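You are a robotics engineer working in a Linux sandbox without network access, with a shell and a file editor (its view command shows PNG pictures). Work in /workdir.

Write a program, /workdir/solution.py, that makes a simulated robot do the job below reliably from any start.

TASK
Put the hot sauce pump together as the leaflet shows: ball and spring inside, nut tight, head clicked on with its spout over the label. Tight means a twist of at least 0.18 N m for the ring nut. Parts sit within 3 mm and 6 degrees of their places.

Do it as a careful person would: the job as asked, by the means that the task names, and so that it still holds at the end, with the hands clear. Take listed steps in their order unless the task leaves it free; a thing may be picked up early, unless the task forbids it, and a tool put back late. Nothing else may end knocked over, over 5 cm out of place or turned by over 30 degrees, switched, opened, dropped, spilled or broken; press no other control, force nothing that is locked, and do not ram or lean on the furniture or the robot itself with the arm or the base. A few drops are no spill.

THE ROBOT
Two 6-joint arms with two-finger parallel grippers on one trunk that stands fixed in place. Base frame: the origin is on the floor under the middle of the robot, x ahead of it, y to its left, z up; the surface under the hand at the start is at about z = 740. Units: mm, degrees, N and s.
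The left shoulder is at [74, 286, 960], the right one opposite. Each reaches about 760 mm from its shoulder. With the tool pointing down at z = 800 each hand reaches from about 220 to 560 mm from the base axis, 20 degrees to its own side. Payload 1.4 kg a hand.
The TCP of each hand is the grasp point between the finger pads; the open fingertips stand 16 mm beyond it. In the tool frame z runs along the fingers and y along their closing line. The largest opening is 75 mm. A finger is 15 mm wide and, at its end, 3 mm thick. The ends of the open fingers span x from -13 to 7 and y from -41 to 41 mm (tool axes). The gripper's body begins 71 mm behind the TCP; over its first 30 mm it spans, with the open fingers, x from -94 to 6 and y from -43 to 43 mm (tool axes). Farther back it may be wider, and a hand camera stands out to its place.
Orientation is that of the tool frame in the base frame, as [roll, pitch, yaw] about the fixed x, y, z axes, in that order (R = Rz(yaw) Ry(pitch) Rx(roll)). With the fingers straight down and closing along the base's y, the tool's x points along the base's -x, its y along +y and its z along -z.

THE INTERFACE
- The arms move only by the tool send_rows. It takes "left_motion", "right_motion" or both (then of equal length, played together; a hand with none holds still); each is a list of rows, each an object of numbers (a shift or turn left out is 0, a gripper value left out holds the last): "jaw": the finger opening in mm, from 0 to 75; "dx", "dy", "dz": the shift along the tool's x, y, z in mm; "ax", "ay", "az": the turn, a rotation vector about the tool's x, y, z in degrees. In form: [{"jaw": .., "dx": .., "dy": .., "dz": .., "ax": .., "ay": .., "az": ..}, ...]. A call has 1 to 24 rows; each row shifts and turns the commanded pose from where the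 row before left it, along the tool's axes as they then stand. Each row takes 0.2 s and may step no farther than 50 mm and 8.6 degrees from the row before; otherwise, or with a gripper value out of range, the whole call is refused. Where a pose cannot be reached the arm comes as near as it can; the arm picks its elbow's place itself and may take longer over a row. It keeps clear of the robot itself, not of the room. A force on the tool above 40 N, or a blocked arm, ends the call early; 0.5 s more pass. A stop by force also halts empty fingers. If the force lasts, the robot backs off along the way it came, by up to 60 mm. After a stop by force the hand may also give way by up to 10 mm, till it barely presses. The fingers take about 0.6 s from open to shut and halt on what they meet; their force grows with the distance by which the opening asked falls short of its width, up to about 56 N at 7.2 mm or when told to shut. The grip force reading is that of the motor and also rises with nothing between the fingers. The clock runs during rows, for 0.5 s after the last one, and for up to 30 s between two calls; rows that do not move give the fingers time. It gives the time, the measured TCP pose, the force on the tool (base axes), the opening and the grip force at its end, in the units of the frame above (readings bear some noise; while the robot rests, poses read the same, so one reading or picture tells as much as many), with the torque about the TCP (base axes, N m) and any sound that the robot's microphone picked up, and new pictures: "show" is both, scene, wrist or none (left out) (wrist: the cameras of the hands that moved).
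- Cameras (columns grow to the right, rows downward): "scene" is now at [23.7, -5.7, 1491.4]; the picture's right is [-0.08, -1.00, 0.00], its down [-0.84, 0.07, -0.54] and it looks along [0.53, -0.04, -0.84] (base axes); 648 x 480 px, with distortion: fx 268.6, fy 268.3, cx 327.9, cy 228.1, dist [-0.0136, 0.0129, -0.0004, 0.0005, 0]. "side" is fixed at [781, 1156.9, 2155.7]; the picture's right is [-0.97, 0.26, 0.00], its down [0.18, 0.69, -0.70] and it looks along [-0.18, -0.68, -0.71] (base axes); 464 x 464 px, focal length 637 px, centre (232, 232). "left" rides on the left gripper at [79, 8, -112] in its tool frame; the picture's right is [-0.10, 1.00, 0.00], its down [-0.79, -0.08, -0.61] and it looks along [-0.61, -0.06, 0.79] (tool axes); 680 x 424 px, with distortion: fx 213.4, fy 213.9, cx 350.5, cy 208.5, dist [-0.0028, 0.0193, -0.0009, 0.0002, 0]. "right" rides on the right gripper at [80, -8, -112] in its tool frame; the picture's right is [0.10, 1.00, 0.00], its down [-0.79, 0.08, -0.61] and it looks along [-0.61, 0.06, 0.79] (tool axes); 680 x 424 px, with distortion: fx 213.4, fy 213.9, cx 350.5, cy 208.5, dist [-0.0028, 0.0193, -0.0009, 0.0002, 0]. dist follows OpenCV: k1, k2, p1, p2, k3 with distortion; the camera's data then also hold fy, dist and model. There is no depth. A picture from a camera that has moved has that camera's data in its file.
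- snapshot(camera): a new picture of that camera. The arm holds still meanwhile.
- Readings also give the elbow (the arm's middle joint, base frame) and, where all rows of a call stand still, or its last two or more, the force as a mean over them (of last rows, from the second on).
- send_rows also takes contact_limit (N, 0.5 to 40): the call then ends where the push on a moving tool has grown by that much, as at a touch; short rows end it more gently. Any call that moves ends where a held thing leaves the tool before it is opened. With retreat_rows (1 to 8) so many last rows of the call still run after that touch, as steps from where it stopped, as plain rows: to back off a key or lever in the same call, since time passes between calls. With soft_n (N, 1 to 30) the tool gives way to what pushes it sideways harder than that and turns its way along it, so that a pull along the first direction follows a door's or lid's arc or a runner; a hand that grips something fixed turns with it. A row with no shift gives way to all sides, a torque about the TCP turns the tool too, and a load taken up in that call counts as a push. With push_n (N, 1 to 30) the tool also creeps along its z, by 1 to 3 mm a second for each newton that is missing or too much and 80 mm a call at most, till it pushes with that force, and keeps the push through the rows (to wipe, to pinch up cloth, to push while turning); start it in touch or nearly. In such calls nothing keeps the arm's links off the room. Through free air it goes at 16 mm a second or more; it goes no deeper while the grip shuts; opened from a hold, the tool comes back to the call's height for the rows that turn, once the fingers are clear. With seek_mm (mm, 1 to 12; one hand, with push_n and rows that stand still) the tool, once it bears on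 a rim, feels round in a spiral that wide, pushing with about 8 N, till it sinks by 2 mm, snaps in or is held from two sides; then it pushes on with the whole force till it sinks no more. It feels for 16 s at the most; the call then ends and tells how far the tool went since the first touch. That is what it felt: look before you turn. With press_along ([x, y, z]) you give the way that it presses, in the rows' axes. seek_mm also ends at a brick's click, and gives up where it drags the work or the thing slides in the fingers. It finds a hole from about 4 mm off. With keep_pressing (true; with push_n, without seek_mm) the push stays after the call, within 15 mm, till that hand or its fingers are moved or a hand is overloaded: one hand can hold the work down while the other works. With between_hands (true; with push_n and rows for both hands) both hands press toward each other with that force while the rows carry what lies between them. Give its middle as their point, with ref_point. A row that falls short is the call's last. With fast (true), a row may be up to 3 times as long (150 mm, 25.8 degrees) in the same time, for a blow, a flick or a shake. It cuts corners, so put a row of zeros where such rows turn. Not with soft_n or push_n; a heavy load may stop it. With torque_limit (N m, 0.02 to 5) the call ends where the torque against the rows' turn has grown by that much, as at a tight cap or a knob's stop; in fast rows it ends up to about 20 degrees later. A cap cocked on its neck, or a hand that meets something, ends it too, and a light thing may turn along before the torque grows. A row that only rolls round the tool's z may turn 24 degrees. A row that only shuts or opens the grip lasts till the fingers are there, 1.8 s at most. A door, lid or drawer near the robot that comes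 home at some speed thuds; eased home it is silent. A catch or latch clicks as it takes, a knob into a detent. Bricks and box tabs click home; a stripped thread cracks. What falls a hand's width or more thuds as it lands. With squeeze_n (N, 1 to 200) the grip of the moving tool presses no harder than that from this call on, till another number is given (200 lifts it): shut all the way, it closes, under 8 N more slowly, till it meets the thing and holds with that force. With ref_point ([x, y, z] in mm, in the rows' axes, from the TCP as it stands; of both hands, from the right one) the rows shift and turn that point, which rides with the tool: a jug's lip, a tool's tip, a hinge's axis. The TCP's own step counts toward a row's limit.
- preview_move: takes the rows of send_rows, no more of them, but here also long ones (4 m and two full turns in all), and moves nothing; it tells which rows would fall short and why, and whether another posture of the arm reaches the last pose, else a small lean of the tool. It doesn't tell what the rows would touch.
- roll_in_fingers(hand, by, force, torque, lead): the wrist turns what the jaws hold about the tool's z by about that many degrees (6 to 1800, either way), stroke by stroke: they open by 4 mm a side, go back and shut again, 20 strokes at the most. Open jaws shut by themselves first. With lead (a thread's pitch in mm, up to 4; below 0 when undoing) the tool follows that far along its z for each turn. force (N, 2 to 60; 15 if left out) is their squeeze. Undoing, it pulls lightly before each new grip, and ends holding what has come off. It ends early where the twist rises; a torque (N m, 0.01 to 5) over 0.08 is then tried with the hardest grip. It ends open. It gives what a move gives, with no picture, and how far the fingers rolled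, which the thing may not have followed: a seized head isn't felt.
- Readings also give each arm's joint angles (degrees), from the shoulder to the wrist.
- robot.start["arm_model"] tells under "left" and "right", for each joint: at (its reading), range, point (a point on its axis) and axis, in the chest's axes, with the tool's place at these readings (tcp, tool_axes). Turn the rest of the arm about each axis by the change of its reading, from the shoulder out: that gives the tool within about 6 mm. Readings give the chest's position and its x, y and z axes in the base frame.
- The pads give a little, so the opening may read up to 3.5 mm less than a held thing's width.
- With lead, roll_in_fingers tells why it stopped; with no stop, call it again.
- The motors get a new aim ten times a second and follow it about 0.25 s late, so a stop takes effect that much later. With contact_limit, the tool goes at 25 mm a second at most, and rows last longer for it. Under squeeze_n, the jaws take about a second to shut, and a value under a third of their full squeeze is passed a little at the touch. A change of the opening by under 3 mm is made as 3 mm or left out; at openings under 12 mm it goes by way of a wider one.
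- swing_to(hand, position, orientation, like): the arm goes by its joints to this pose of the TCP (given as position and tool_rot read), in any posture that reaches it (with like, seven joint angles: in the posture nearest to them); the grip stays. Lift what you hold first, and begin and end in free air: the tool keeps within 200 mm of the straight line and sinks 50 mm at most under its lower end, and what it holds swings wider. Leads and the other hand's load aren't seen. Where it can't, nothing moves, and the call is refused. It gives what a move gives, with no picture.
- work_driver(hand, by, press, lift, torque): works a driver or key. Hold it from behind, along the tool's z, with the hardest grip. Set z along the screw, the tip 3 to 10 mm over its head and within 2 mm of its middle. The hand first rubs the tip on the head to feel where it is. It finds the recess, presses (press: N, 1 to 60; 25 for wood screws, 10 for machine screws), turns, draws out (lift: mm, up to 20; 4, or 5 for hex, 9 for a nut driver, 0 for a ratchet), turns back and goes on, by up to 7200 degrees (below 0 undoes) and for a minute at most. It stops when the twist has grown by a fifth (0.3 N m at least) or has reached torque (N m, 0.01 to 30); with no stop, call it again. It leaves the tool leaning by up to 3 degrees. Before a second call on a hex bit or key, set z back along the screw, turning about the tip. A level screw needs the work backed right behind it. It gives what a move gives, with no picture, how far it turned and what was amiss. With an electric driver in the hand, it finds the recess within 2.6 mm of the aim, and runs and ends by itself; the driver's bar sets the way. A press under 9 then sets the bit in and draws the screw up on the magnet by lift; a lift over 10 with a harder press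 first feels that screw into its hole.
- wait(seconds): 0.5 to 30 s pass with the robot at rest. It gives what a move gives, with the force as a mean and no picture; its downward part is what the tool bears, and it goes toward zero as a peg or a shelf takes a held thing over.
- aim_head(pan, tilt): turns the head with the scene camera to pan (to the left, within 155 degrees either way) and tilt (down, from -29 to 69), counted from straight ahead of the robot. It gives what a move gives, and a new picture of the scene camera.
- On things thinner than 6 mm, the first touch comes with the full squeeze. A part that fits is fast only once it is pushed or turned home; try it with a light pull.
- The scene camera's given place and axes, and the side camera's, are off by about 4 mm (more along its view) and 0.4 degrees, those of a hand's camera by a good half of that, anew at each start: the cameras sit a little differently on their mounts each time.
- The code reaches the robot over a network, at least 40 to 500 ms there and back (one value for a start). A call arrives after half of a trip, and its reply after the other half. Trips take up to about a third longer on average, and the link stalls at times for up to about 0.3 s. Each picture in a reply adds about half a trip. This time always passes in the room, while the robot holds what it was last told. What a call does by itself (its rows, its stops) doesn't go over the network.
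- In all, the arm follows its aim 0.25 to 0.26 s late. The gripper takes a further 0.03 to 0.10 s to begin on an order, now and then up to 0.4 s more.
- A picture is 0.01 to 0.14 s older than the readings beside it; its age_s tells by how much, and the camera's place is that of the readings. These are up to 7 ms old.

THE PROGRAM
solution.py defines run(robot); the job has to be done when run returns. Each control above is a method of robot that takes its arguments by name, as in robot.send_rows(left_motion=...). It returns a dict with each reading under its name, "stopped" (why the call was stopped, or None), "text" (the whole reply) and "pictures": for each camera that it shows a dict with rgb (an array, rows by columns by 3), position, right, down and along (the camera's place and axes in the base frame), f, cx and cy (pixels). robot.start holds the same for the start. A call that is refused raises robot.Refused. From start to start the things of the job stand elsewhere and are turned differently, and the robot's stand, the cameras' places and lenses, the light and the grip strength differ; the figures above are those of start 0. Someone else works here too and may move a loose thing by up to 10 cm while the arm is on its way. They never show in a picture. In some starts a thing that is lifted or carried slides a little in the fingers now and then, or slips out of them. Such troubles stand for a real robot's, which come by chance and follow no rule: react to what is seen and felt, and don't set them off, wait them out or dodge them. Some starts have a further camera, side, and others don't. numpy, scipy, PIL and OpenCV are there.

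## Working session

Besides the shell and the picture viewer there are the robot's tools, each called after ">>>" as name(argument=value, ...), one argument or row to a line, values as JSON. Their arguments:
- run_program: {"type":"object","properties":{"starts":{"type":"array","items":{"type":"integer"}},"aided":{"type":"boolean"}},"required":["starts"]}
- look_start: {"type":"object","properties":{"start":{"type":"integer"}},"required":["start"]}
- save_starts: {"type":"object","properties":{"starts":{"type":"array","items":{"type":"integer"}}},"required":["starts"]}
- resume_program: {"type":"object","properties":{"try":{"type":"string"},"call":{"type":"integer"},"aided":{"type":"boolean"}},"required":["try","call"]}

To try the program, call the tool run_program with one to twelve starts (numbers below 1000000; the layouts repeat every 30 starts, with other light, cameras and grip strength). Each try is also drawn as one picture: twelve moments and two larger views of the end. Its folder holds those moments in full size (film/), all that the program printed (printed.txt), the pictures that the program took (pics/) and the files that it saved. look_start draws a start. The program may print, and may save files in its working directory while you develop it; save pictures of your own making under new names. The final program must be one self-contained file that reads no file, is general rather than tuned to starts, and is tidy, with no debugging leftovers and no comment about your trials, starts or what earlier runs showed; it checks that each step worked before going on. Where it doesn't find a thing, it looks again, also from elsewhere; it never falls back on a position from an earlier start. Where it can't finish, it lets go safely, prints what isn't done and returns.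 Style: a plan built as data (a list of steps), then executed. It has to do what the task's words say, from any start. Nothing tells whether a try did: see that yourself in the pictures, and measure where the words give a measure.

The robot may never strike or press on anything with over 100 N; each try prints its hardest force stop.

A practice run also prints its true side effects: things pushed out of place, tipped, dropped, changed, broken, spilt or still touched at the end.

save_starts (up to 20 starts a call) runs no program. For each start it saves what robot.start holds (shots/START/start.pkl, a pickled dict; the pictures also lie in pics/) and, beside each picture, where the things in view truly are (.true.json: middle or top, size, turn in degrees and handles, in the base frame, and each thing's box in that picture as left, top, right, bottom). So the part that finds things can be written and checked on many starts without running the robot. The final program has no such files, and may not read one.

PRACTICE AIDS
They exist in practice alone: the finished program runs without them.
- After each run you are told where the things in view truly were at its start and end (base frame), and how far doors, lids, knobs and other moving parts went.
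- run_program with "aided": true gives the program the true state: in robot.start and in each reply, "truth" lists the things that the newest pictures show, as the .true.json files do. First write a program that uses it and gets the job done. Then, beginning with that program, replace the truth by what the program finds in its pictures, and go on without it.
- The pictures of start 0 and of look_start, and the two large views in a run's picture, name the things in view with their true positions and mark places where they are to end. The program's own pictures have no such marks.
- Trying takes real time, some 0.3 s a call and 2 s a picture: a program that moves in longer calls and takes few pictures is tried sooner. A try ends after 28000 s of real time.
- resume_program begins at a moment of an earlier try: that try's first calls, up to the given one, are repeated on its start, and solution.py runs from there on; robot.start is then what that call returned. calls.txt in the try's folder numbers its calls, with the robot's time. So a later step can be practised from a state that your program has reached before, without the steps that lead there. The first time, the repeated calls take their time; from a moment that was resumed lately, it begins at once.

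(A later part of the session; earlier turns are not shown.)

```bash
cd /workdir && cat src/e_view.py src/f_world.py
```

```text
# --------------------------------------------------------------------------- fitting shapes to pictures

EDGE_NOISE = 0.45       # px
OUTLINE_BIAS = 0.25     # px by which blur may swell or shrink a whole outline
WIRY_BIAS = 2.0         # the same for an outline of texture
FARFETCHED = 6.0        # standard deviations from the expected pose beyond which a fit is not believed


def sampled(image, pixels):
    """The image's values at any array of pixel places."""
    places = np.asarray(pixels, np.float32).reshape(-1, 2)
    rows = np.zeros((len(places) // 512 + 1, 512, 2), np.float32)
    rows.reshape(-1, 2)[:len(places)] = places
    values = cv2.remap(image, rows, None, cv2.INTER_LINEAR).reshape((-1,) + image.shape[2:])
    return values[:len(places)].reshape(np.shape(pixels)[:-1] + image.shape[2:])


def step_up(value, threshold, softness):
    return np.clip(0.5 + (value - threshold) / (2 * softness), 0, 1)


class View:
    """One picture of a hand's camera. Points are given in the camera's frame."""

    def __init__(self, picture):
        self.focal = np.array([picture["f"], picture.get("fy", picture["f"])], float)
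        self.centre = np.array([picture["cx"], picture["cy"]], float)
        self.lens = np.array(picture.get("dist", np.zeros(5)), float)
        self.colour = cv2.GaussianBlur(picture["rgb"].astype(np.float32), (0, 0), 0.7)
        self.slope = np.dstack([cv2.Sobel(self.colour, -1, *order, ksize=1) / 2 for order in ((1, 0), (0, 1))])
        self.busy = np.sqrt(2 * (self.slope ** 2).mean(2))
        self.knee = max(2.2, 2.5 * float(np.median(self.busy)))
        self.free = np.ones(self.busy.shape, np.uint8)

    @cached_property
    def texture(self):
        """Near 1 in and between edges that lie close together, near 0 on smooth or wholly blue surfaces."""
        not_blue = cv2.dilate(step_up(self.colour[..., 0] / (self.colour[..., 2] + 1), 0.78, 0.08), np.ones((3, 3)))
        edgy = not_blue * self.busy ** 2 / (self.busy ** 2 + (1.2 * self.knee) ** 2)
        closed = cv2.morphologyEx(edgy, cv2.MORPH_CLOSE, cv2.getStructuringElement(cv2.MORPH_ELLIPSE, (7, 7)))
        return cv2.GaussianBlur(closed, (0, 0), 0.8)

    def pixels(self, points):
        p = points[..., :2] / np.maximum(points[..., 2:], 1.0)
        x, y = p[..., :1], p[..., 1:]
        k1, k2, p1, p2, k3 = self.lens
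        r = np.minimum(x * x + y * y, 5.0)
        skew = np.concatenate([2 * p1 * x * y + p2 * (r + 2 * x * x), p1 * (r + 2 * y * y) + 2 * p2 * x * y], -1)
        return (p * (1 + r * (k1 + r * (k2 + r * k3))) + skew) * self.focal + self.centre

    def cover(self, hulls):
        """Leave out the parts of the picture that show these convex pieces."""
        for hull in hulls:
            cv2.fillConvexPoly(self.free, cv2.convexHull(np.round(self.pixels(hull)).astype(np.int32)), 0)
        self.free = cv2.erode(self.free, np.ones((5, 5), np.uint8))

    def shows(self, points):
        pixels = np.round(self.pixels(points)).astype(int)
        inside = (points[..., 2] > 20) & (pixels >= 4).all(-1) & (pixels < np.array(self.free.shape[::-1]) - 4).all(-1)
        inside &= np.linalg.norm(points[..., :2], axis=-1) < 2 * points[..., 2]
        pixels[~inside] = 0
        return inside & (self.free[pixels[..., 1], pixels[..., 0]] > 0)

    def strength(self, pixels, normals, outline, tint):
        """How much of an edge lies across each normal, at each of the places given for it (edge, place, 2)."""
        if tint is WIRY:
            inner, outer = (sampled(self.texture, pixels + beyond * normals) for beyond in (0.3, 2.3))
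            return 8 * self.knee * np.maximum(inner - outer, 0)
        dx, dy = sampled(self.slope[..., :3], pixels), sampled(self.slope[..., 3:], pixels)
        nx, ny = normals[..., :1], normals[..., 1:]
        across, along = dx * nx + dy * ny, dy * nx - dx * ny
        value = np.sqrt((across ** 2).mean(-1)) - 0.7 * np.sqrt((along ** 2).mean(-1))
        return np.where(outline & (across @ np.array(tint, np.float32) > 0), 0, np.maximum(value, 0))


@dataclass
class Edges:
    """A shape's edge points that a view should show."""
    points: np.ndarray
    pixels: np.ndarray
    normals: np.ndarray
    outline: np.ndarray
    share: float


def edges_in(view, shape, pose, blockers=(), spacing=2.5):
    eye = inverse(pose)[:3, 3]
    points, tangents, outward, outline = shape.edges(eye, max(1.0, spacing * norm(eye) / view.focal[0]))
    facing = shape.depth(eye, points + 0.15 * outward + 0.3 * unit(eye - points)) < 0.05
    points, tangents, outward, outline = points[facing], tangents[facing], outward[facing], outline[facing]
    outline = outline > (shape.depth(eye, eye + 3 * (points + 0.7 * outward - eye)) > 0.05)
    if shape.tint is WIRY:
        points, tangents, outward, outline = points[outline], tangents[outline], outward[outline], outline[outline]
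    ahead = carry(pose, points)
    seen = view.shows(ahead)
    for other, back in blockers:
        if seen.any():
            seen[seen] = other.depth(back[:3, 3], carry(back, ahead[seen])) < 0.8
    pixels = view.pixels(ahead[seen])
    normals = unit(view.pixels(carry(pose, points[seen] + 0.1 * tangents[seen])) - pixels)[:, ::-1] * (-1, 1)
    side = ((view.pixels(carry(pose, points[seen] + 0.1 * outward[seen])) - pixels) * normals).sum(1)
    return Edges(points[seen], pixels, normals * np.sign(side)[:, None], outline[seen], seen.sum() / max(len(seen), 1))


def nearest_edges(view, edges, tint, reach):
    """For each edge point the offset along its normal to the likeliest edge in the picture, and its weight."""
    offsets = np.arange(-math.ceil(2.5 * reach) - 1, math.ceil(2.5 * reach) + 2.0)
    places = edges.pixels[:, None] + offsets[:, None] * edges.normals[:, None]
    value = view.strength(places, edges.normals[:, None], edges.outline[:, None], tint)
    inner = value[:, 1:-1]
    weight = ((inner >= value[:, :-2]) & (inner > value[:, 2:])) * inner ** 2 / (inner ** 2 + view.knee ** 2)
    i, j = np.arange(len(value)), (weight * np.exp(-0.5 * (offsets[1:-1] / reach) ** 2)).argmax(1)
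    a, b, c = value[i, j], value[i, j + 1], value[i, j + 2]
    return offsets[j + 1] + np.clip(0.5 * (a - c) / np.minimum(a - 2 * b + c, -1e-6), -0.5, 0.5), weight[i, j]


def pixel_rates(view, edges, pose):
    """How far each edge point moves along its normal as the pose is nudged."""
    ahead = carry(pose, edges.points)
    lateral = edges.normals * view.focal / ahead[:, 2:]
    rates = np.c_[lateral, -(lateral * ahead[:, :2]).sum(1) / ahead[:, 2]]
    return np.c_[rates, np.radians(np.cross(ahead - pose[:3, 3], rates))]


@dataclass
class Fit:
    """A shape fitted to a view. For a step s from the expected pose, its misfit is s.weight.s - 2 pull.s."""
    pose: np.ndarray
    score: float = 0.0
    weight: np.ndarray = None
    pull: np.ndarray = None
    edges: Edges = None


def fit_from(view, shape, pose, expected, spread, blockers, reaches):
    prior = np.zeros((7, 7))
    prior[:6, :6], prior[6, 6] = np.linalg.inv(spread), (WIRY_BIAS if shape.tint is WIRY else OUTLINE_BIAS) ** -2
    bias = 0.0
    for reach in reaches:
        edges = edges_in(view, shape, pose, blockers)
        if len(edges.points) < 6:
            return Fit(pose)
        offsets, strength = nearest_edges(view, edges, shape.tint, reach)
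        rates, step = np.c_[pixel_rates(view, edges, pose), edges.outline], np.r_[np.zeros(6), bias]
        so_far = np.r_[gap(pose, expected), 0.0]
        for _ in range(3):
            weights = strength / (1 + ((rates @ step - offsets) / (0.6 * reach)) ** 2) / EDGE_NOISE ** 2
            weight, pull = rates.T @ (rates * weights[:, None]), rates.T @ (weights * offsets)
            step = np.linalg.solve(weight + prior, pull - prior @ so_far)
        pose, bias = nudged(pose, step[:6]), step[6]
    if gap(pose, expected) @ prior[:6, :6] @ gap(pose, expected) > FARFETCHED ** 2:
        return Fit(expected, edges=edges)
    score = float(np.mean(strength * np.exp(-0.5 * ((rates @ step - offsets) / 0.6) ** 2)))
    pull = pull + weight @ so_far
    through_bias = weight[:6, 6] / (weight[6, 6] + prior[6, 6])
    return Fit(pose, score, weight[:6, :6] - np.outer(through_bias, weight[6, :6]), pull[:6] - through_bias * pull[6], edges)


def likely_shifts(view, shape, pose, spread, blockers):
    """The likeliest nudges of the pose, within its spread, that slide the shape's image onto edges."""
    edges = edges_in(view, shape, pose, blockers, 4.0)
    if len(edges.points) < 5:
        return []
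    middle = carry(pose, edges.points).mean(0)
    rates = pixel_rates(view, Edges(np.tile(edges.points.mean(0), (2, 1)), None, np.eye(2), None, 1), pose)
    scatter = rates @ spread @ rates.T + 0.3 * np.eye(2)
    reach = np.minimum(3.2 * np.sqrt(np.diag(scatter)), 45.0)
    if reach.max() < 3.5:
        return [np.zeros(6)]
    stride = 1.0 if reach.max() < 15 or middle[2] > 12 * np.ptp(edges.points, axis=0).max() else 1.5
    grid = np.stack(np.meshgrid(*[stride * np.arange(-int(r / stride), int(r / stride) + 1) for r in reach]), -1)
    pick = slice(None, None, len(edges.points) // 90 + 1)
    value = view.strength(edges.pixels[pick, None, None] + grid, edges.normals[pick, None, None],
                          edges.outline[pick, None, None], shape.tint)
    value = cv2.GaussianBlur((value / (value + 1.5 * view.knee)).mean(0), (0, 0), 0.9)
    value *= np.exp(-0.02 * np.einsum("...i,ij,...j", grid, np.linalg.inv(scatter), grid))
    peaks = np.argwhere(value == ndimage.maximum_filter(value, 5))
    peaks = sorted(map(tuple, peaks), key=lambda p: -value[p])[:3]
    return [spread @ rates.T @ np.linalg.solve(scatter, grid[p]) for p in peaks if value[p] >= 0.6 * value[peaks[0]]]


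def fit_shape(view, shape, expected, spread, blockers=()):
    """The best fit of a shape whose pose is expected with this covariance."""
    edges = edges_in(view, shape, expected, blockers, 6.0)
    if len(edges.points) < 4:
        return Fit(expected)
    rates = pixel_rates(view, edges, expected)
    doubt = math.sqrt(np.einsum("ij,jk,ik->i", rates, spread, rates).max())
    widest = min(doubt, 0.08 * np.ptp(edges.pixels, axis=0).max())
    reaches = [r for r in (6, 4, 3, 2) if r < 1.5 * widest] + [1.4, 1, 1]
    fits = [fit_from(view, shape, nudged(expected, step), expected, spread, blockers, reaches)
            for step in likely_shifts(view, shape, expected, spread, blockers)]
    return max(fits + [Fit(expected, edges=edges)], key=lambda fit: fit.score)


# --------------------------------------------------------------------------- what is known, as a Kalman filter
# Its state holds each arm's joint errors (lasting offsets, and play that changes with every move),
# each camera's seat on its hand, and each thing's pose on what carries it.

JOINT_OFFSET = np.array([1.0, 1.0, 1.0, 2.2, 2.2, 2.2])
JOINT_PLAY = np.array([0.18, 0.08, 0.08, 0.1, 0.1, 0.12])
CAMERA_SEAT = (2.2, 2.2, 2.2, 0.3, 0.3, 0.3)
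ON_TABLE = (8.0, 8.0, 0.15, 0.1, 0.1, 4.0)
JOSTLED = np.array([5.0, 5.0, 0.05, 0.05, 0.05, 3.0])
SLID = np.array([2.0, 0.4, 3.0, 1.0, 6.0, 4.0])
GOOD_FIT = 0.36
GLIMPSE = 0.22


def camera_of(hand):
    return hand + " camera"


@dataclass
class Node:
    slot: slice
    parent: str = None
    pose: np.ndarray = None


class World:
    def __init__(self):
        names = [camera_of(hand) for hand in HANDS] + list(KINDS)
        self.nodes = {hand: Node(slice(12 * i, 12 * i + 12)) for i, hand in enumerate(HANDS)}
        self.nodes.update({name: Node(slice(24 + 6 * i, 30 + 6 * i)) for i, name in enumerate(names)})
        self.cov = np.diag(np.r_[JOINT_OFFSET, JOINT_PLAY, JOINT_OFFSET, JOINT_PLAY, np.ones(6 * len(names))] ** 2)
        self.joints = {}
        self.error = {hand: np.zeros(12) for hand in HANDS}

    def known(self):
        return [name for name in KINDS if self.root(name) in HANDS or self.nodes[self.root(name)].pose is not None]

    def standing(self):
        return [name for name in self.known() if self.root(name) not in HANDS]

    def held_by(self, hand):
        return next((name for name in self.known() if self.nodes[name].parent == hand), None)

    def root(self, name):
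        parent = self.nodes[name].parent
        return name if parent is None else self.root(parent)

    def posture(self, hand):
        return self.joints[hand] + self.error[hand][:6] + self.error[hand][6:]

    def pose(self, name):
        if name is None:
            return np.eye(4)
        if name in HANDS:
            return tool_pose(name, self.posture(name))
        return self.pose(self.nodes[name].parent) @ self.nodes[name].pose

    def put(self, name, pose, spread, parent=None):
        """Set a pose anew, given in the base frame, with spreads along and about its parent's axes."""
        node = self.nodes[name]
        node.parent, node.pose = parent, inverse(self.pose(parent)) @ pose
        self.cov[node.slot, :] = self.cov[:, node.slot] = 0
        self.loosen(name, spread)

    def loosen(self, name, spread):
        slot = self.nodes[name].slot
        self.cov[slot, slot] += np.diag(np.square(spread)) if np.ndim(spread) == 1 else spread

    def slacken(self, name, size=1.0):
        """Allow for an arm having bent, or for a thing having slid in the fingers or been jostled where it stands."""
        node = self.nodes[name]
        if name in HANDS:
            self.loosen(name, size * np.r_[np.zeros(6), 2.5 * JOINT_PLAY])
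        elif node.parent in HANDS:
            about_tcp = np.eye(6)
            about_tcp[:3, 3:] = np.radians(np.cross(np.eye(3), node.pose[:3, 3] - 8 * Z)).T
            self.loosen(name, about_tcp @ np.diag(np.square(size * SLID)) @ about_tcp.T)
        else:
            self.loosen(name, size * JOSTLED)

    def forget(self, name):
        self.nodes[name].parent = self.nodes[name].pose = None

    def adopt(self, other):
        self.nodes, self.cov, self.error = other.nodes, other.cov, other.error

    def arm_moved(self, hand, joints, shaken=False, drift=0.008):
        travel = np.abs(joints - self.joints.get(hand, joints))
        kept = np.r_[np.ones(6), np.exp(-(travel + 2.0 * shaken) / 0.4)]
        slot = self.nodes[hand].slot
        self.joints[hand] = joints
        self.error[hand] *= kept
        self.cov[slot, :] *= kept[:, None]
        self.cov[:, slot] *= kept
        play = np.sqrt(JOINT_PLAY ** 2 * (1 - kept[6:] ** 2) + 0.02 ** 2)
        self.loosen(hand, np.r_[np.full(6, drift * math.sqrt(travel.sum())), play])

    def revisit(self, shot):
        """Take the arm to stand as it stood for an earlier picture."""
        self.arm_moved(shot.hand, shot.joints, drift=0.0)

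    def camera_at(self, shot):
        return tool_pose(shot.hand, shot.joints + self.error[shot.hand][:6]) @ self.nodes[camera_of(shot.hand)].pose

    def motion(self, name, point):
        """How a point that rides on a node shifts and turns with each element of the state."""
        rates = np.zeros((6, len(self.cov)))
        while name is not None:
            node = self.nodes[name]
            if name in HANDS:
                for i, (place, axes) in enumerate(joint_frames(name, self.posture(name))):
                    axis = joint_sign(name, i) * axes[:, JOINT_AXIS[i]]
                    column = np.r_[np.radians(np.cross(axis, point - place)), axis]
                    rates[:, node.slot.start + i] = rates[:, node.slot.start + 6 + i] = column
            else:
                axes, lever = self.pose(node.parent)[:3, :3], point - self.pose(name)[:3, 3]
                rates[:, node.slot] = np.block([[axes, np.radians(np.cross(axes.T, lever)).T], [0 * axes, axes]])
            name = node.parent
        return rates

    def seen_from(self, name, observer):
        """A node's pose in another's frame, and how that is nudged by each element of the state."""
        pose, base = self.pose(name), self.pose(observer)
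        rates = self.motion(name, pose[:3, 3]) - self.motion(observer, pose[:3, 3])
        return inverse(base) @ pose, np.kron(np.eye(2), base[:3, :3].T) @ rates

    def blockers(self, camera, name):
        """The other things that may stand in the line of sight to this one."""
        eye = self.pose(camera)
        target = carry(inverse(eye) @ self.pose(name), Z * KINDS[name].height / 2)
        found = []
        for other in self.known():
            pose = inverse(eye) @ self.pose(other)
            middle = carry(pose, Z * KINDS[other].height / 2)
            nearest = target * np.clip(middle @ target / (target @ target), 0, 1)
            sizes = [math.hypot(KINDS[n].radius, KINDS[n].height / 2) for n in (name, other)]
            if other != name and norm(middle - nearest) < sum(sizes):
                found.append((KINDS[other].shape, inverse(pose)))
        return found

    def fit(self, view, hand, name, shape=None):
        """Fit a thing where it is expected in a hand's picture."""
        expected, rates = self.seen_from(name, camera_of(hand))
        blockers = [] if shape else self.blockers(camera_of(hand), name)
        spread = rates @ self.cov @ rates.T + model_doubt(expected)
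        return fit_shape(view, shape or KINDS[name].shape, expected, spread, blockers)

    def absorb(self, hand, name, fit):
        """Take in a fit that was made just now."""
        expected, rates = self.seen_from(name, camera_of(hand))
        spread = rates @ self.cov @ rates.T + model_doubt(expected)
        gain = self.cov @ rates.T @ np.linalg.inv(np.eye(6) + fit.weight @ spread)
        change = gain @ fit.pull
        self.cov -= gain @ fit.weight @ rates @ self.cov
        self.cov = (self.cov + self.cov.T) / 2
        for key, node in self.nodes.items():
            if key in HANDS:
                self.error[key] += change[node.slot]
            elif node.pose is not None:
                node.pose = nudged(node.pose, change[node.slot])


def model_doubt(pose):
    """Covariance of the errors that remain in a fit however many edges it has; they grow with the range."""
    distance, ray = norm(pose[:3, 3]), unit(pose[:3, 3])
    doubt = np.diag(np.repeat([max(distance, 120) / 900, 0.15], 3) ** 2)
    doubt[:3, :3] += np.outer(ray, ray) * (distance / 350) ** 2
    return doubt
```

```bash
cd /workdir && cat src/g_rig.py src/h_plan.py
```

```text
# --------------------------------------------------------------------------- moving the arms
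# Postures are true joint angles; the motors are told them less the joint offsets known so far.
# The joints stick, so moves that must end accurately carry a fading shake that frees them.

STIFFNESS = np.array([1.4, 1.4, 1.4, 0.175, 0.175, 0.175])     # N m a degree
SHAKE = np.array([0.6, 1.5, -1.5, 1.4, 1.1, 2.2])
ROW_NAMES = ("dx", "dy", "dz", "ax", "ay", "az")
ROWS_A_CALL = 24
OPEN = 75.0


class Trouble(Exception):
    """A step did not go as it should."""


def between(a, b, share):
    return nudged(a, share * gap(b, a))


class Rig:
    def __init__(self, robot, world):
        self.robot, self.world = robot, world
        self.reply, self.aim, self.goal, self.trim = None, {}, {}, {hand: np.zeros(6) for hand in HANDS}
        self.sounds = ""
        self.take(robot.start)
        for hand in HANDS:
            self.lose_aim(hand)

    def take(self, reply, shaken=None):
        self.reply = reply
        self.sounds += reply.get("text", "").partition("heard:")[2].partition("\n")[0]
        for hand in HANDS:
            self.world.arm_moved(hand, np.delete(np.array(reply[hand + "_joint angles"], float), 2), hand == shaken)
        return reply

    def width(self, hand):
        return self.reply[hand + "_width"]

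    def target(self, hand):
        """The tool pose that the arm was last sent to."""
        return tool_pose(hand, self.goal[hand])

    def read_pose(self, hand):
        axes = Rotation.from_euler("xyz", self.reply[hand + "_tool_rot"], degrees=True).as_matrix()
        return frame(self.reply[hand + "_position"], axes)

    def lose_aim(self, hand):
        """After a move that the robot ended by itself, carry on from where the arm stands."""
        self.aim[hand] = tool_pose(hand, self.world.joints[hand])
        self.goal[hand] = self.world.posture(hand)

    def motor_angles(self, hand, postures):
        return np.clip(postures - self.world.error[hand][:6] + self.trim[hand], JOINT_LOW + 0.5, JOINT_HIGH - 0.5)

    def play(self, hand, postures, extra=0.0, jaw=None, shaken=False, **options):
        """Send one row for each posture, with extra degrees on top of each."""
        postures = np.array(postures)
        rows = []
        for pose in tool_pose(hand, self.motor_angles(hand, postures) + extra):
            step = inverse(self.aim[hand]) @ pose
            count = math.ceil(max(norm(step[:3, 3]) / 48, norm(turn_of(step)) / 8.3, 0.1))
            for share in np.arange(count):
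                part = inverse(between(np.eye(4), step, share / count)) @ between(np.eye(4), step, (share + 1) / count)
                rows.append(dict(zip(ROW_NAMES, map(float, np.r_[part[:3, 3], turn_of(part)]))))
            self.aim[hand] = pose
        self.goal[hand] = postures[-1]
        if jaw is not None:
            rows[0]["jaw"] = float(jaw)
        show = options.pop("show", "none")
        for first in range(0, len(rows), ROWS_A_CALL):
            last = first + ROWS_A_CALL >= len(rows)
            reply = self.robot.send_rows(**{hand + "_motion": rows[first:first + ROWS_A_CALL]}, **options,
                                         show=show if last else "none")
            self.take(reply, hand if shaken else None)
            if reply["stopped"]:
                self.lose_aim(hand)
                raise Trouble(f"the {hand} arm stopped: {reply['stopped']}")
        return reply

    def hold(self, hand, count=1, **options):
        """Rows that leave the aim where it is."""
        row = {"dz": 0.0} if "jaw" not in options else {"jaw": float(options.pop("jaw"))}
        return self.take(self.robot.send_rows(**{hand + "_motion": [row] * count}, **options))

    def set_jaw(self, hand, opening, **options):
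        self.hold(hand, 3, jaw=np.clip(opening, 0, OPEN), **options)

    def anchor(self, hand):
        """Tell the robot the aim outright, so that later rows start from a known pose."""
        angles = self.motor_angles(hand, self.goal[hand])
        pose = tool_pose(hand, angles)
        try:
            self.take(self.robot.swing_to(
                hand=hand, position=pose[:3, 3].tolist(), like=np.insert(angles, 2, 0.0).tolist(),
                orientation=Rotation.from_matrix(pose[:3, :3]).as_euler("xyz", degrees=True).tolist()))
            self.aim[hand] = pose
        except self.robot.Refused:
            pass

    def line_to(self, hand, pose, pace):
        """Postures along the straight line from the present goal to a tool pose."""
        start = self.target(hand)
        step = gap(pose, start)
        count = math.ceil(max(norm(step[:3]) / pace, norm(step[3:]) / (pace / 4), 0.1))
        postures = posture_for(hand, np.array([nudged(start, step * (i + 1) / count) for i in range(count)]))
        if room_in_joints(postures).min() < -2:
            raise Trouble(f"the {hand} arm cannot reach that far")
        return postures

    def glide(self, hand, pose, pace=12.0, **options):
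        return self.play(hand, self.line_to(hand, pose, pace), **options)

    def ease(self, hand, pose, pace=6.0, shake=1.0, fade=14, force=(0, 0, 0), **options):
        """Glide to a pose, exerting the force, under a shake that then fades out."""
        postures = self.line_to(hand, pose, pace)
        postures = np.r_[postures, np.tile(postures[-1], (fade + 1, 1))]
        left = np.arange(len(postures))[::-1]
        beat = np.where((left[:, None] + np.array([1, 0, 0, 0, 1, 1])) // 2 % 2, 1, -1)
        size = SHAKE + (0, max(0.0, math.sin(math.radians(postures[-1, 1])) - 0.4), 0, 0, 0, 0)
        extra = shake * size * beat * np.minimum(left / fade, 1)[:, None] ** 0.8
        return self.play(hand, postures, extra + self.yielding(hand, postures[-1], force), shaken=True, **options)

    def feel_down(self, hand):
        """Let the robot feel for the hole under what the hand holds."""
        down = -self.world.pose(hand)[2, :3]
        self.hold(hand, 3, push_n=8, seek_mm=5, press_along=down.tolist())
        self.lose_aim(hand)
        self.anchor(hand)

    def learn_sag(self, hand):
        """After an eased move in free air: aim off by part of what the joints still fall short."""
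        short = self.goal[hand] - self.world.joints[hand] - self.world.error[hand][:6]
        step = np.clip(short, -1.5, 1.5) * (0.3 + 0.5 * short ** 2 / (short ** 2 + 0.3))
        self.trim[hand] = np.clip(self.trim[hand] + step, -2.5, 2.5)

    def yielding(self, hand, posture, force):
        """Degrees by which to aim beyond a posture so that the TCP exerts this force."""
        tcp = tool_pose(hand, posture)[:3, 3]
        torques = [joint_sign(hand, i) * axes[:, JOINT_AXIS[i]] @ np.cross(tcp - place, force) / 1000
                   for i, (place, axes) in enumerate(joint_frames(hand, posture))]
        return torques / STIFFNESS


# --------------------------------------------------------------------------- choosing grips, places and paths

HEADINGS = np.arange(0.0, 360.0, 5.0)
TILTS = np.r_[-135.0:-60:15, -60:0:10, 0:40:10, 38, 45, 50, 55, 60:136:15]
PLATFORM = Shape([Block(250, 480, 0, 895, at=frame((-80, 0, 0))), Round(70, 895, 1500)])
TABLE_FRONT = 215.0
SPOTS = np.array([(x, y, TABLE) for x in range(250, 560, 30) for y in range(-450, 361, 30)], float)
PARKED = np.array([-35.0, -10.0, 95.0, 70.0, 90.0, 0.0])
RAISED = np.array([0.0, 0.0, 72.0, 72.0, 90.0, 0.0])
HOVER = 45.0
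LIFT = 35.0


@dataclass
class Move:
    """A way to take a thing and to put it down: the tool's pose on it as it is taken, and the tool's at the end."""
    cost: float = math.inf
    hand: str = None
    pinch: Pinch = None
    grip: np.ndarray = None
    tool: np.ndarray = None

    def goal(self):
        return self.tool @ inverse(self.grip)


def cheapest(moves):
    return min([Move(), *moves], key=lambda move: move.cost)


def other_hand(hand):
    return HANDS[hand == HANDS[0]]


def reach_to(hand, points):
    return np.linalg.norm((points - SHOULDER[hand])[..., :2], axis=-1)


def is_lying(pose):
    return pose[2, 2] < 0.7


def on_table(pose):
    """The pose stood upright on the table."""
    return frame(flat(pose[:3, 3]) + TABLE * Z, swing_onto(pose[:3, 2], Z) @ pose[:3, :3])


def on_side(name):
    """The pose of a thing that lies with its middle over the origin."""
    height, tilt = KINDS[name].lying
    return frame((0, KINDS[name].height / 2, height), turn(tilt * X))


def pad_point(pinch):
    """The middle of the pads in the tool frame."""
    return np.array([np.interp(pinch.depth, (4, 10), (1.0, -2.5)), 0.0, FINGER_TIP - pinch.depth])


def grips_for(pinch):
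    """Tool poses in a thing's frame, for each heading and tilt."""
    pad, axes = pad_point(pinch), pointing(HEADINGS[:, None], TILTS)
    height = np.maximum(pinch.height, pinch.floor - (axes @ (FINGER_CORNERS - pad).T)[..., 2, :].min(-1))
    return frames(height[..., None] * Z - axes @ pad, axes)


def rim_grips():
    """Tool poses in the jar's frame that take it by a wall."""
    kind, grips = KINDS[JAR], []
    pot = kind.shape.solids[0]
    half = np.array([pot.half_x, pot.half_y, 0]) - pot.wall / 2
    for out, along in ((X, Y), (-X, Y), (Y, X), (-Y, X)):
        for share, way, tilt in itertools.product(np.arange(-0.6, 0.7, 0.2), (1, -1), (-15, 0, 15, 30, 45, 55, 65, 75)):
            axes = pointing(bearing(way * along), tilt)
            grips.append(frame(half * (out + share * along) + kind.pinch.height * Z - axes @ pad_point(kind.pinch), axes))
    return np.array(grips)


def wide_opening(pinch):
    return min(OPEN, pinch.width + max(26, 42 - pinch.width))


def thing_spheres(name, pose):
    """Spheres that cover a thing at this pose."""
    kind = KINDS[name]
    if name == LID:
        spheres = [(x, y, 8, 14) for x in (-46, -23, 0, 23, 46) for y in (-66, -44, -22, 0, 22, 44, 66)]
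    elif name == JAR:
        spheres = [(x, y, z, 13) for x in np.linspace(-44, 44, 5) for y in np.linspace(-64, 64, 7) for z in (10, 35, 100)]
    elif name == HEAD:
        spheres = [(0, 0, 15, 20)] + [(0, y, 14, 14) for y in (-30, -52, -74, -94)]
    else:
        r = min(kind.radius, kind.height / 2)
        ring = spokes(6) * (kind.radius - r) if kind.radius > r + 3 else np.zeros((1, 3))
        spheres = [(x, y, z, r) for x, y, _ in ring for z in np.linspace(r, kind.height - r, int(kind.height / r))]
    spheres = np.array(spheres, float)
    return np.c_[carry(pose, spheres[:, :3]), spheres[:, 3]]


def room_around(spheres, obstacles):
    """The least distance from the spheres to the obstacles."""
    return min([math.inf] + [(shape.distance(carry(inverse(pose), spheres[:, :3])) - spheres[:, 3]).min()
                             for shape, pose, _ in obstacles])


def spaced(hand, stops, pace=26.0):
    """Postures on the way through the stops, a row's length apart."""
    path = [stops[0]]
    for a, b in zip(stops, stops[1:]):
        fine = tool_pose(hand, a + np.linspace(0, 1, 9)[:, None] * (b - a))
        steps = np.abs([gap(p, q) for p, q in zip(fine, fine[1:])]).sum(0)
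        count = math.ceil(max(norm(steps[:3]) / pace, norm(steps[3:]) / 6.5, np.abs(b - a).max() / 7))
        path += [a + (b - a) * (i + 1) / count for i in range(count)]
    return np.array(path + [stops[-1]])


class Planner:
    def __init__(self, world):
        self.world = world
        self.shunned = {}       # the space in which each lost bulky thing may now stand

    def obstacle(self, name, pose=None):
        """A thing's shape, pose and outer radius."""
        kind = KINDS[name]
        return kind.shape, self.world.pose(name) if pose is None else pose, math.hypot(kind.radius, kind.height)

    def obstacles(self, without=None):
        standing = [name for name in self.world.standing() if name != without]
        return [(PLATFORM, np.eye(4), math.inf), *self.shunned.values(), *map(self.obstacle, standing)]

    def clearance(self, hand, postures, spheres, obstacles, other_posture=PARKED):
        """The least distance from the arm and its spheres to the table, the obstacles and the other arm."""
        centres, radii = arm_spheres(hand, postures, spheres)
        room = centres[..., 2] - TABLE
        for shape, pose, reach in obstacles:
            near = np.linalg.norm(centres - pose[:3, 3], axis=-1) < reach + radii + 40
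            if near.any():
                room[near] = np.minimum(room[near], shape.distance(carry(inverse(pose), centres[near])))
        for centre, radius in zip(*arm_spheres(other_hand(hand), other_posture, np.array([(-20, 0, -90, 125.0)]))):
            room = np.minimum(room, np.linalg.norm(centres - centre, axis=-1) - radius)
        return (room - radii).min(-1)

    def costs(self, hand, tools, rise, opening, obstacles, allowed=True):
        """The cost of each tool pose, which must also work when raised and when drawn back."""
        variants = [tools, frames(tools[..., :3, 3] + rise * Z, tools[..., :3, :3])]
        variants += [tools @ frame(-back * Z) for back in (HOVER / 2, HOVER)]
        postures = posture_for(hand, np.stack(variants, -3))
        room = room_in_joints(postures).min(-1)
        cost = np.full(room.shape, np.inf)
        able = (room > 3.5) & allowed
        if able.any():
            spheres = hand_spheres(opening)
            spheres[spheres[:, 2] > 5, 3] -= 4
            clear = self.clearance(hand, postures[able], spheres, obstacles)
            least = np.minimum(clear.min(-1), 16)
            wrist = np.abs(postures[able][:, 0] - JOINT_ZERO)
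            fair = 60 / np.minimum(room[able], 20) + wrist[:, 4] / 12 + wrist[:, 5] / 40
            fair += 40 / np.maximum(least + 0.2 * np.minimum(clear.mean(-1), 16), 1)
            cost[able] = np.where(least > 2, fair, np.inf)
        return cost

    def best_move(self, name, pose, goals, rise=LIFT, steepest=180.0):
        """The cheapest way to take a thing from a pose to one of the goals."""
        kind, obstacles, moves = KINDS[name], self.obstacles(name), []
        pinch = kind.side_pinch if is_lying(pose) else kind.pinch
        grips, opening = grips_for(pinch), wide_opening(pinch)

        def level(at):
            return np.abs((at @ grips)[..., 2, 1]) < (0.1 if is_lying(at) else 1.0)

        for hand in HANDS:
            lean = np.degrees(np.arccos(np.clip(-(pose @ grips)[..., 2, 2], -1, 1)))
            pick = lean / 5 + self.costs(hand, pose @ grips, LIFT, opening, obstacles + [self.obstacle(name, pose)],
                                         level(pose) & (np.abs(TILTS) <= steepest) & (lean < 80))
            for goal in goals if np.isfinite(pick).any() else ():
                useful = np.isfinite(pick) if kind.symmetry else np.isfinite(pick).any(0)
                place = self.costs(hand, goal @ grips, rise, opening, obstacles, useful & level(goal))
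                spun = np.indices(place.shape)[0] if kind.symmetry else np.broadcast_to(place.argmin(0), place.shape)
                total = pick + np.take_along_axis(place, spun, 0)
                i, j = np.unravel_index(total.argmin(), total.shape)
                moves.append(Move(total[i, j], hand, pinch, grips[i, j], goal @ grips[spun[i, j], j]))
        return cheapest(moves)

    def free_spots(self, name, hands, reserved=(), lying=False):
        """Lists of poses in which a thing may be put at one free place each, the handiest places first."""
        kind, obstacles = KINDS[name], self.obstacles(name) + list(reserved)
        room = np.min([shape.distance(carry(inverse(pose), SPOTS + z * Z)) for shape, pose, _ in obstacles for z in (7, 100)], 0)
        stretch = np.min([np.abs(reach_to(hand, SPOTS) - 320) for hand in hands], 0)
        cost = np.linalg.norm(SPOTS - self.world.pose(name)[:3, 3], axis=1) / 250 + (stretch / 70) ** 2
        stance, period = (on_side(name), 360) if lying else (np.eye(4), kind.symmetry or 1)
        taken = []
        for spot in SPOTS[np.argsort(cost + 150 / np.clip(room, 1, 110))]:
            if all(norm(spot - other) > 40 for other in taken) and len(taken) < 40:
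                poses = [frame(spot, turn(yaw * Z)) @ stance for yaw in np.arange(0, period, 30)]
                footprints = [thing_spheres(name, pose) for pose in poses]
                poses = [pose for pose, spheres in zip(poses, footprints)
                         if (spheres[:, 0] - spheres[:, 3]).min() > TABLE_FRONT and room_around(spheres, obstacles) > 22]
                if poses:
                    taken.append(spot)
                    yield poses

    def relay(self, name, hands, onward=lambda pose: 0.0, reserved=()):
        """The best move to a free place near these hands; onward gives the cost of going on from there.
        A lying thing is stood up, or else laid where it can be stood up from."""
        pose = self.world.pose(name)

        def search(lying, further):
            moves = []
            for goals in self.free_spots(name, hands, reserved, lying):
                for some in [[goal] for goal in goals] if lying else [goals]:
                    move = self.best_move(name, pose, some)
                    if move.hand:
                        move.cost += min(further(move.goal()), 100.0) + 0.4 * len(moves)
                        moves.append(move)
                if sum(move.cost < 100 for move in moves) >= 4:
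                    break
            return cheapest(moves)

        move = search(False, onward)
        if move.hand or not is_lying(pose):
            return move
        upright = [goals[0] for goals in itertools.islice(self.free_spots(name, hands, reserved), 5)]
        return search(True, lambda laid: self.best_move(name, laid, upright).cost)

    def resting_place(self, hand, name):
        """A pose on the table to which a hand can bring what it holds."""
        held, obstacles = self.world.nodes[name].pose, self.obstacles()
        for lying in (False, True) if KINDS[name].lying else (False,):
            for goals in self.free_spots(name, [hand], lying=lying):
                spins = (0,) if KINDS[name].symmetry else HEADINGS
                goals = np.array([goal @ frame(axes=turn(spin * Z)) for goal in goals for spin in spins])
                costs = self.costs(hand, goals @ inverse(held), LIFT, OPEN, obstacles)
                if np.isfinite(costs.min()):
                    return goals[costs.argmin()]
        raise Trouble(f"there is no place to put the {name} down")

    def vantage(self, hand, name, tool):
        """A tool pose near this one at which the hand's camera has bare table behind the held thing."""
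        nodes, obstacles, kind = self.world.nodes, self.obstacles(), KINDS[name]
        tools = frames(tool[:3, 3] + np.concatenate([r * spokes(12) for r in (50, 90, 130)]), tool[:3, :3])
        costs = self.costs(hand, tools, 0, OPEN, obstacles)
        for i, pose in enumerate(tools):
            eye, middle = (pose @ nodes[camera_of(hand)].pose)[:3, 3], carry(pose @ nodes[name].pose, kind.height / 2 * Z)
            stretch = np.linspace(1, (eye[2] - TABLE) / (eye[2] - middle[2]), 12)[:, None]
            sight = np.c_[eye + stretch * (middle - eye), stretch * min(kind.radius + 6, 30)]
            costs[i] += norm(pose[:3, 3] - tool[:3, 3]) / 40 - min(room_around(sight, obstacles), 0) / 2
        return tools[costs.argmin()] if np.isfinite(costs.min()) else tool

    def jar_path(self):
        """The stops on the jar's cheapest way to where an arm can stand over it, and the parts in that way."""
        pose, others = self.world.pose(JAR), [name for name in self.world.standing() if name != JAR]
        body = thing_spheres(JAR, frame(axes=pose[:3, :3]))
        shifts = np.stack(np.mgrid[-480:61:15, -330:331:15], -1)
        places = pose[:3, 3] + np.dstack([shifts, np.zeros(shifts.shape[:2])])
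        centres = places[:, :, None] + body[:, :3]
        room = np.array([(shape.distance(carry(inverse(at), centres)) - body[:, 3]).min(-1)
                         for shape, at, _ in map(self.obstacle, others)])
        start = np.argwhere(~shifts.any(-1))[0]
        hits = room < np.minimum(20, room[:, start[0], start[1]] - 1)[:, None, None]
        crowds = room < np.where([is_lying(self.world.pose(name)) for name in others], 130, 40)[:, None, None]
        prices = np.array([math.inf if KINDS[name].pinch is None else 1.5 + (name in BULKY) for name in others])
        nearer, farther = np.sort([reach_to(hand, places) for hand in HANDS], 0)
        comfort = np.maximum(nearer - 350, 0) / 25 + 4 * step_up(farther, 455, 20)
        fit = (nearer > 250) & (nearer < 405) & ((centres[..., 0] - body[:, 3]).min(-1) > TABLE_FRONT)
        best = (math.inf, None, None)
        for end in np.argwhere(fit):
            for stops in ([start, end], [start, (end[0], start[1]), end], [start, (start[0], end[1]), end]):
                line = np.concatenate([np.linspace(a, b, 30) for a, b in zip(stops, stops[1:])])
                cells = line.round().astype(int)
                blocking = hits[:, cells[:, 0], cells[:, 1]].any(1)
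                blocking |= crowds[:, end[0], end[1]] & np.isfinite(prices) & (end != start).any()
                steps = 15 * np.linalg.norm(np.diff(line, axis=0), axis=1)
                length = steps @ (1 + np.maximum(nearer[cells[1:, 0], cells[1:, 1]] - 520, 0) / 40)
                cost = comfort[tuple(end)] + length / 120 + 0.6 * (length > 0) * len(stops) + prices[blocking].sum()
                if cost < best[0]:
                    best = (cost, [places[tuple(stop)] for stop in stops], list(itertools.compress(others, blocking)))
        if best[1] is None:
            raise Trouble("the jar cannot be brought within reach")
        return best[1:]

    def best_drag(self, end):
        """The best grip on the jar's wall for sliding it toward a place, and how far that grip takes it."""
        pose, grips, pinch, moves = self.world.pose(JAR), rim_grips(), KINDS[JAR].pinch, []
        way, obstacles = flat(end - pose[:3, 3]), self.obstacles(JAR)
        levers = grips[:, :3, 3] @ pose[:3, :3].T
        awkward = np.abs(np.cross(unit(way), levers)[:, 2]) / 25 - levers @ unit(way) / 40 + 12 * (1 + grips[:, 2, 2])
        for hand in HANDS:
            cost = self.costs(hand, pose @ grips, 0, wide_opening(pinch), obstacles + [self.obstacle(JAR)])
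            for share in (0.25, 0.5, 0.75, 1.0):
                there = moved(pose, share * way) @ grips
                cost = np.maximum(cost, self.costs(hand, there, 0, wide_opening(pinch), obstacles, np.isfinite(cost)))
                i = (cost + awkward).argmin()
                moves.append(Move(cost[i] + awkward[i] + 30 * (1 - share), hand, pinch, grips[i], there[i]))
        return cheapest(moves)

    def route(self, hand, start, end, opening):
        """Postures that lead from start to end, as directly as leaves room."""
        held, spheres, obstacles = self.world.held_by(hand), hand_spheres(opening), self.obstacles()
        if held:
            spheres = np.r_[spheres, thing_spheres(held, self.world.nodes[held].pose)]
        other = self.world.posture(other_hand(hand))
        at_ends = np.minimum(self.clearance(hand, np.array([start, end]), spheres, obstacles, other), 28) - 3
        best, most = None, -np.inf
        for first, second in ((0, 0), (0.15, 0.15), (0.3, 0.3), (0.5, 0.2), (0.2, 0.5), (0.55, 0.55), (1, 1)):
            stops = [start] + [q + share * (RAISED - q) * (0, 1, 1, 1, 0.5, 0) for q, share in ((start, first), (end, second))]
            path = spaced(hand, stops + [end])
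            tips = tool_pose(hand, path)[:, :3, 3]
            needed = np.minimum.reduce([np.full(len(path), 28.0)] + [
                room + 0.2 * np.linalg.norm(tips - tip, axis=1) for room, tip in zip(at_ends, tips[[0, -1]])])
            spare = (self.clearance(hand, path, spheres, obstacles, other) - needed).min()
            if spare > most:
                best, most = path, spare
            if spare >= 0:
                break
        return best[1:]
```

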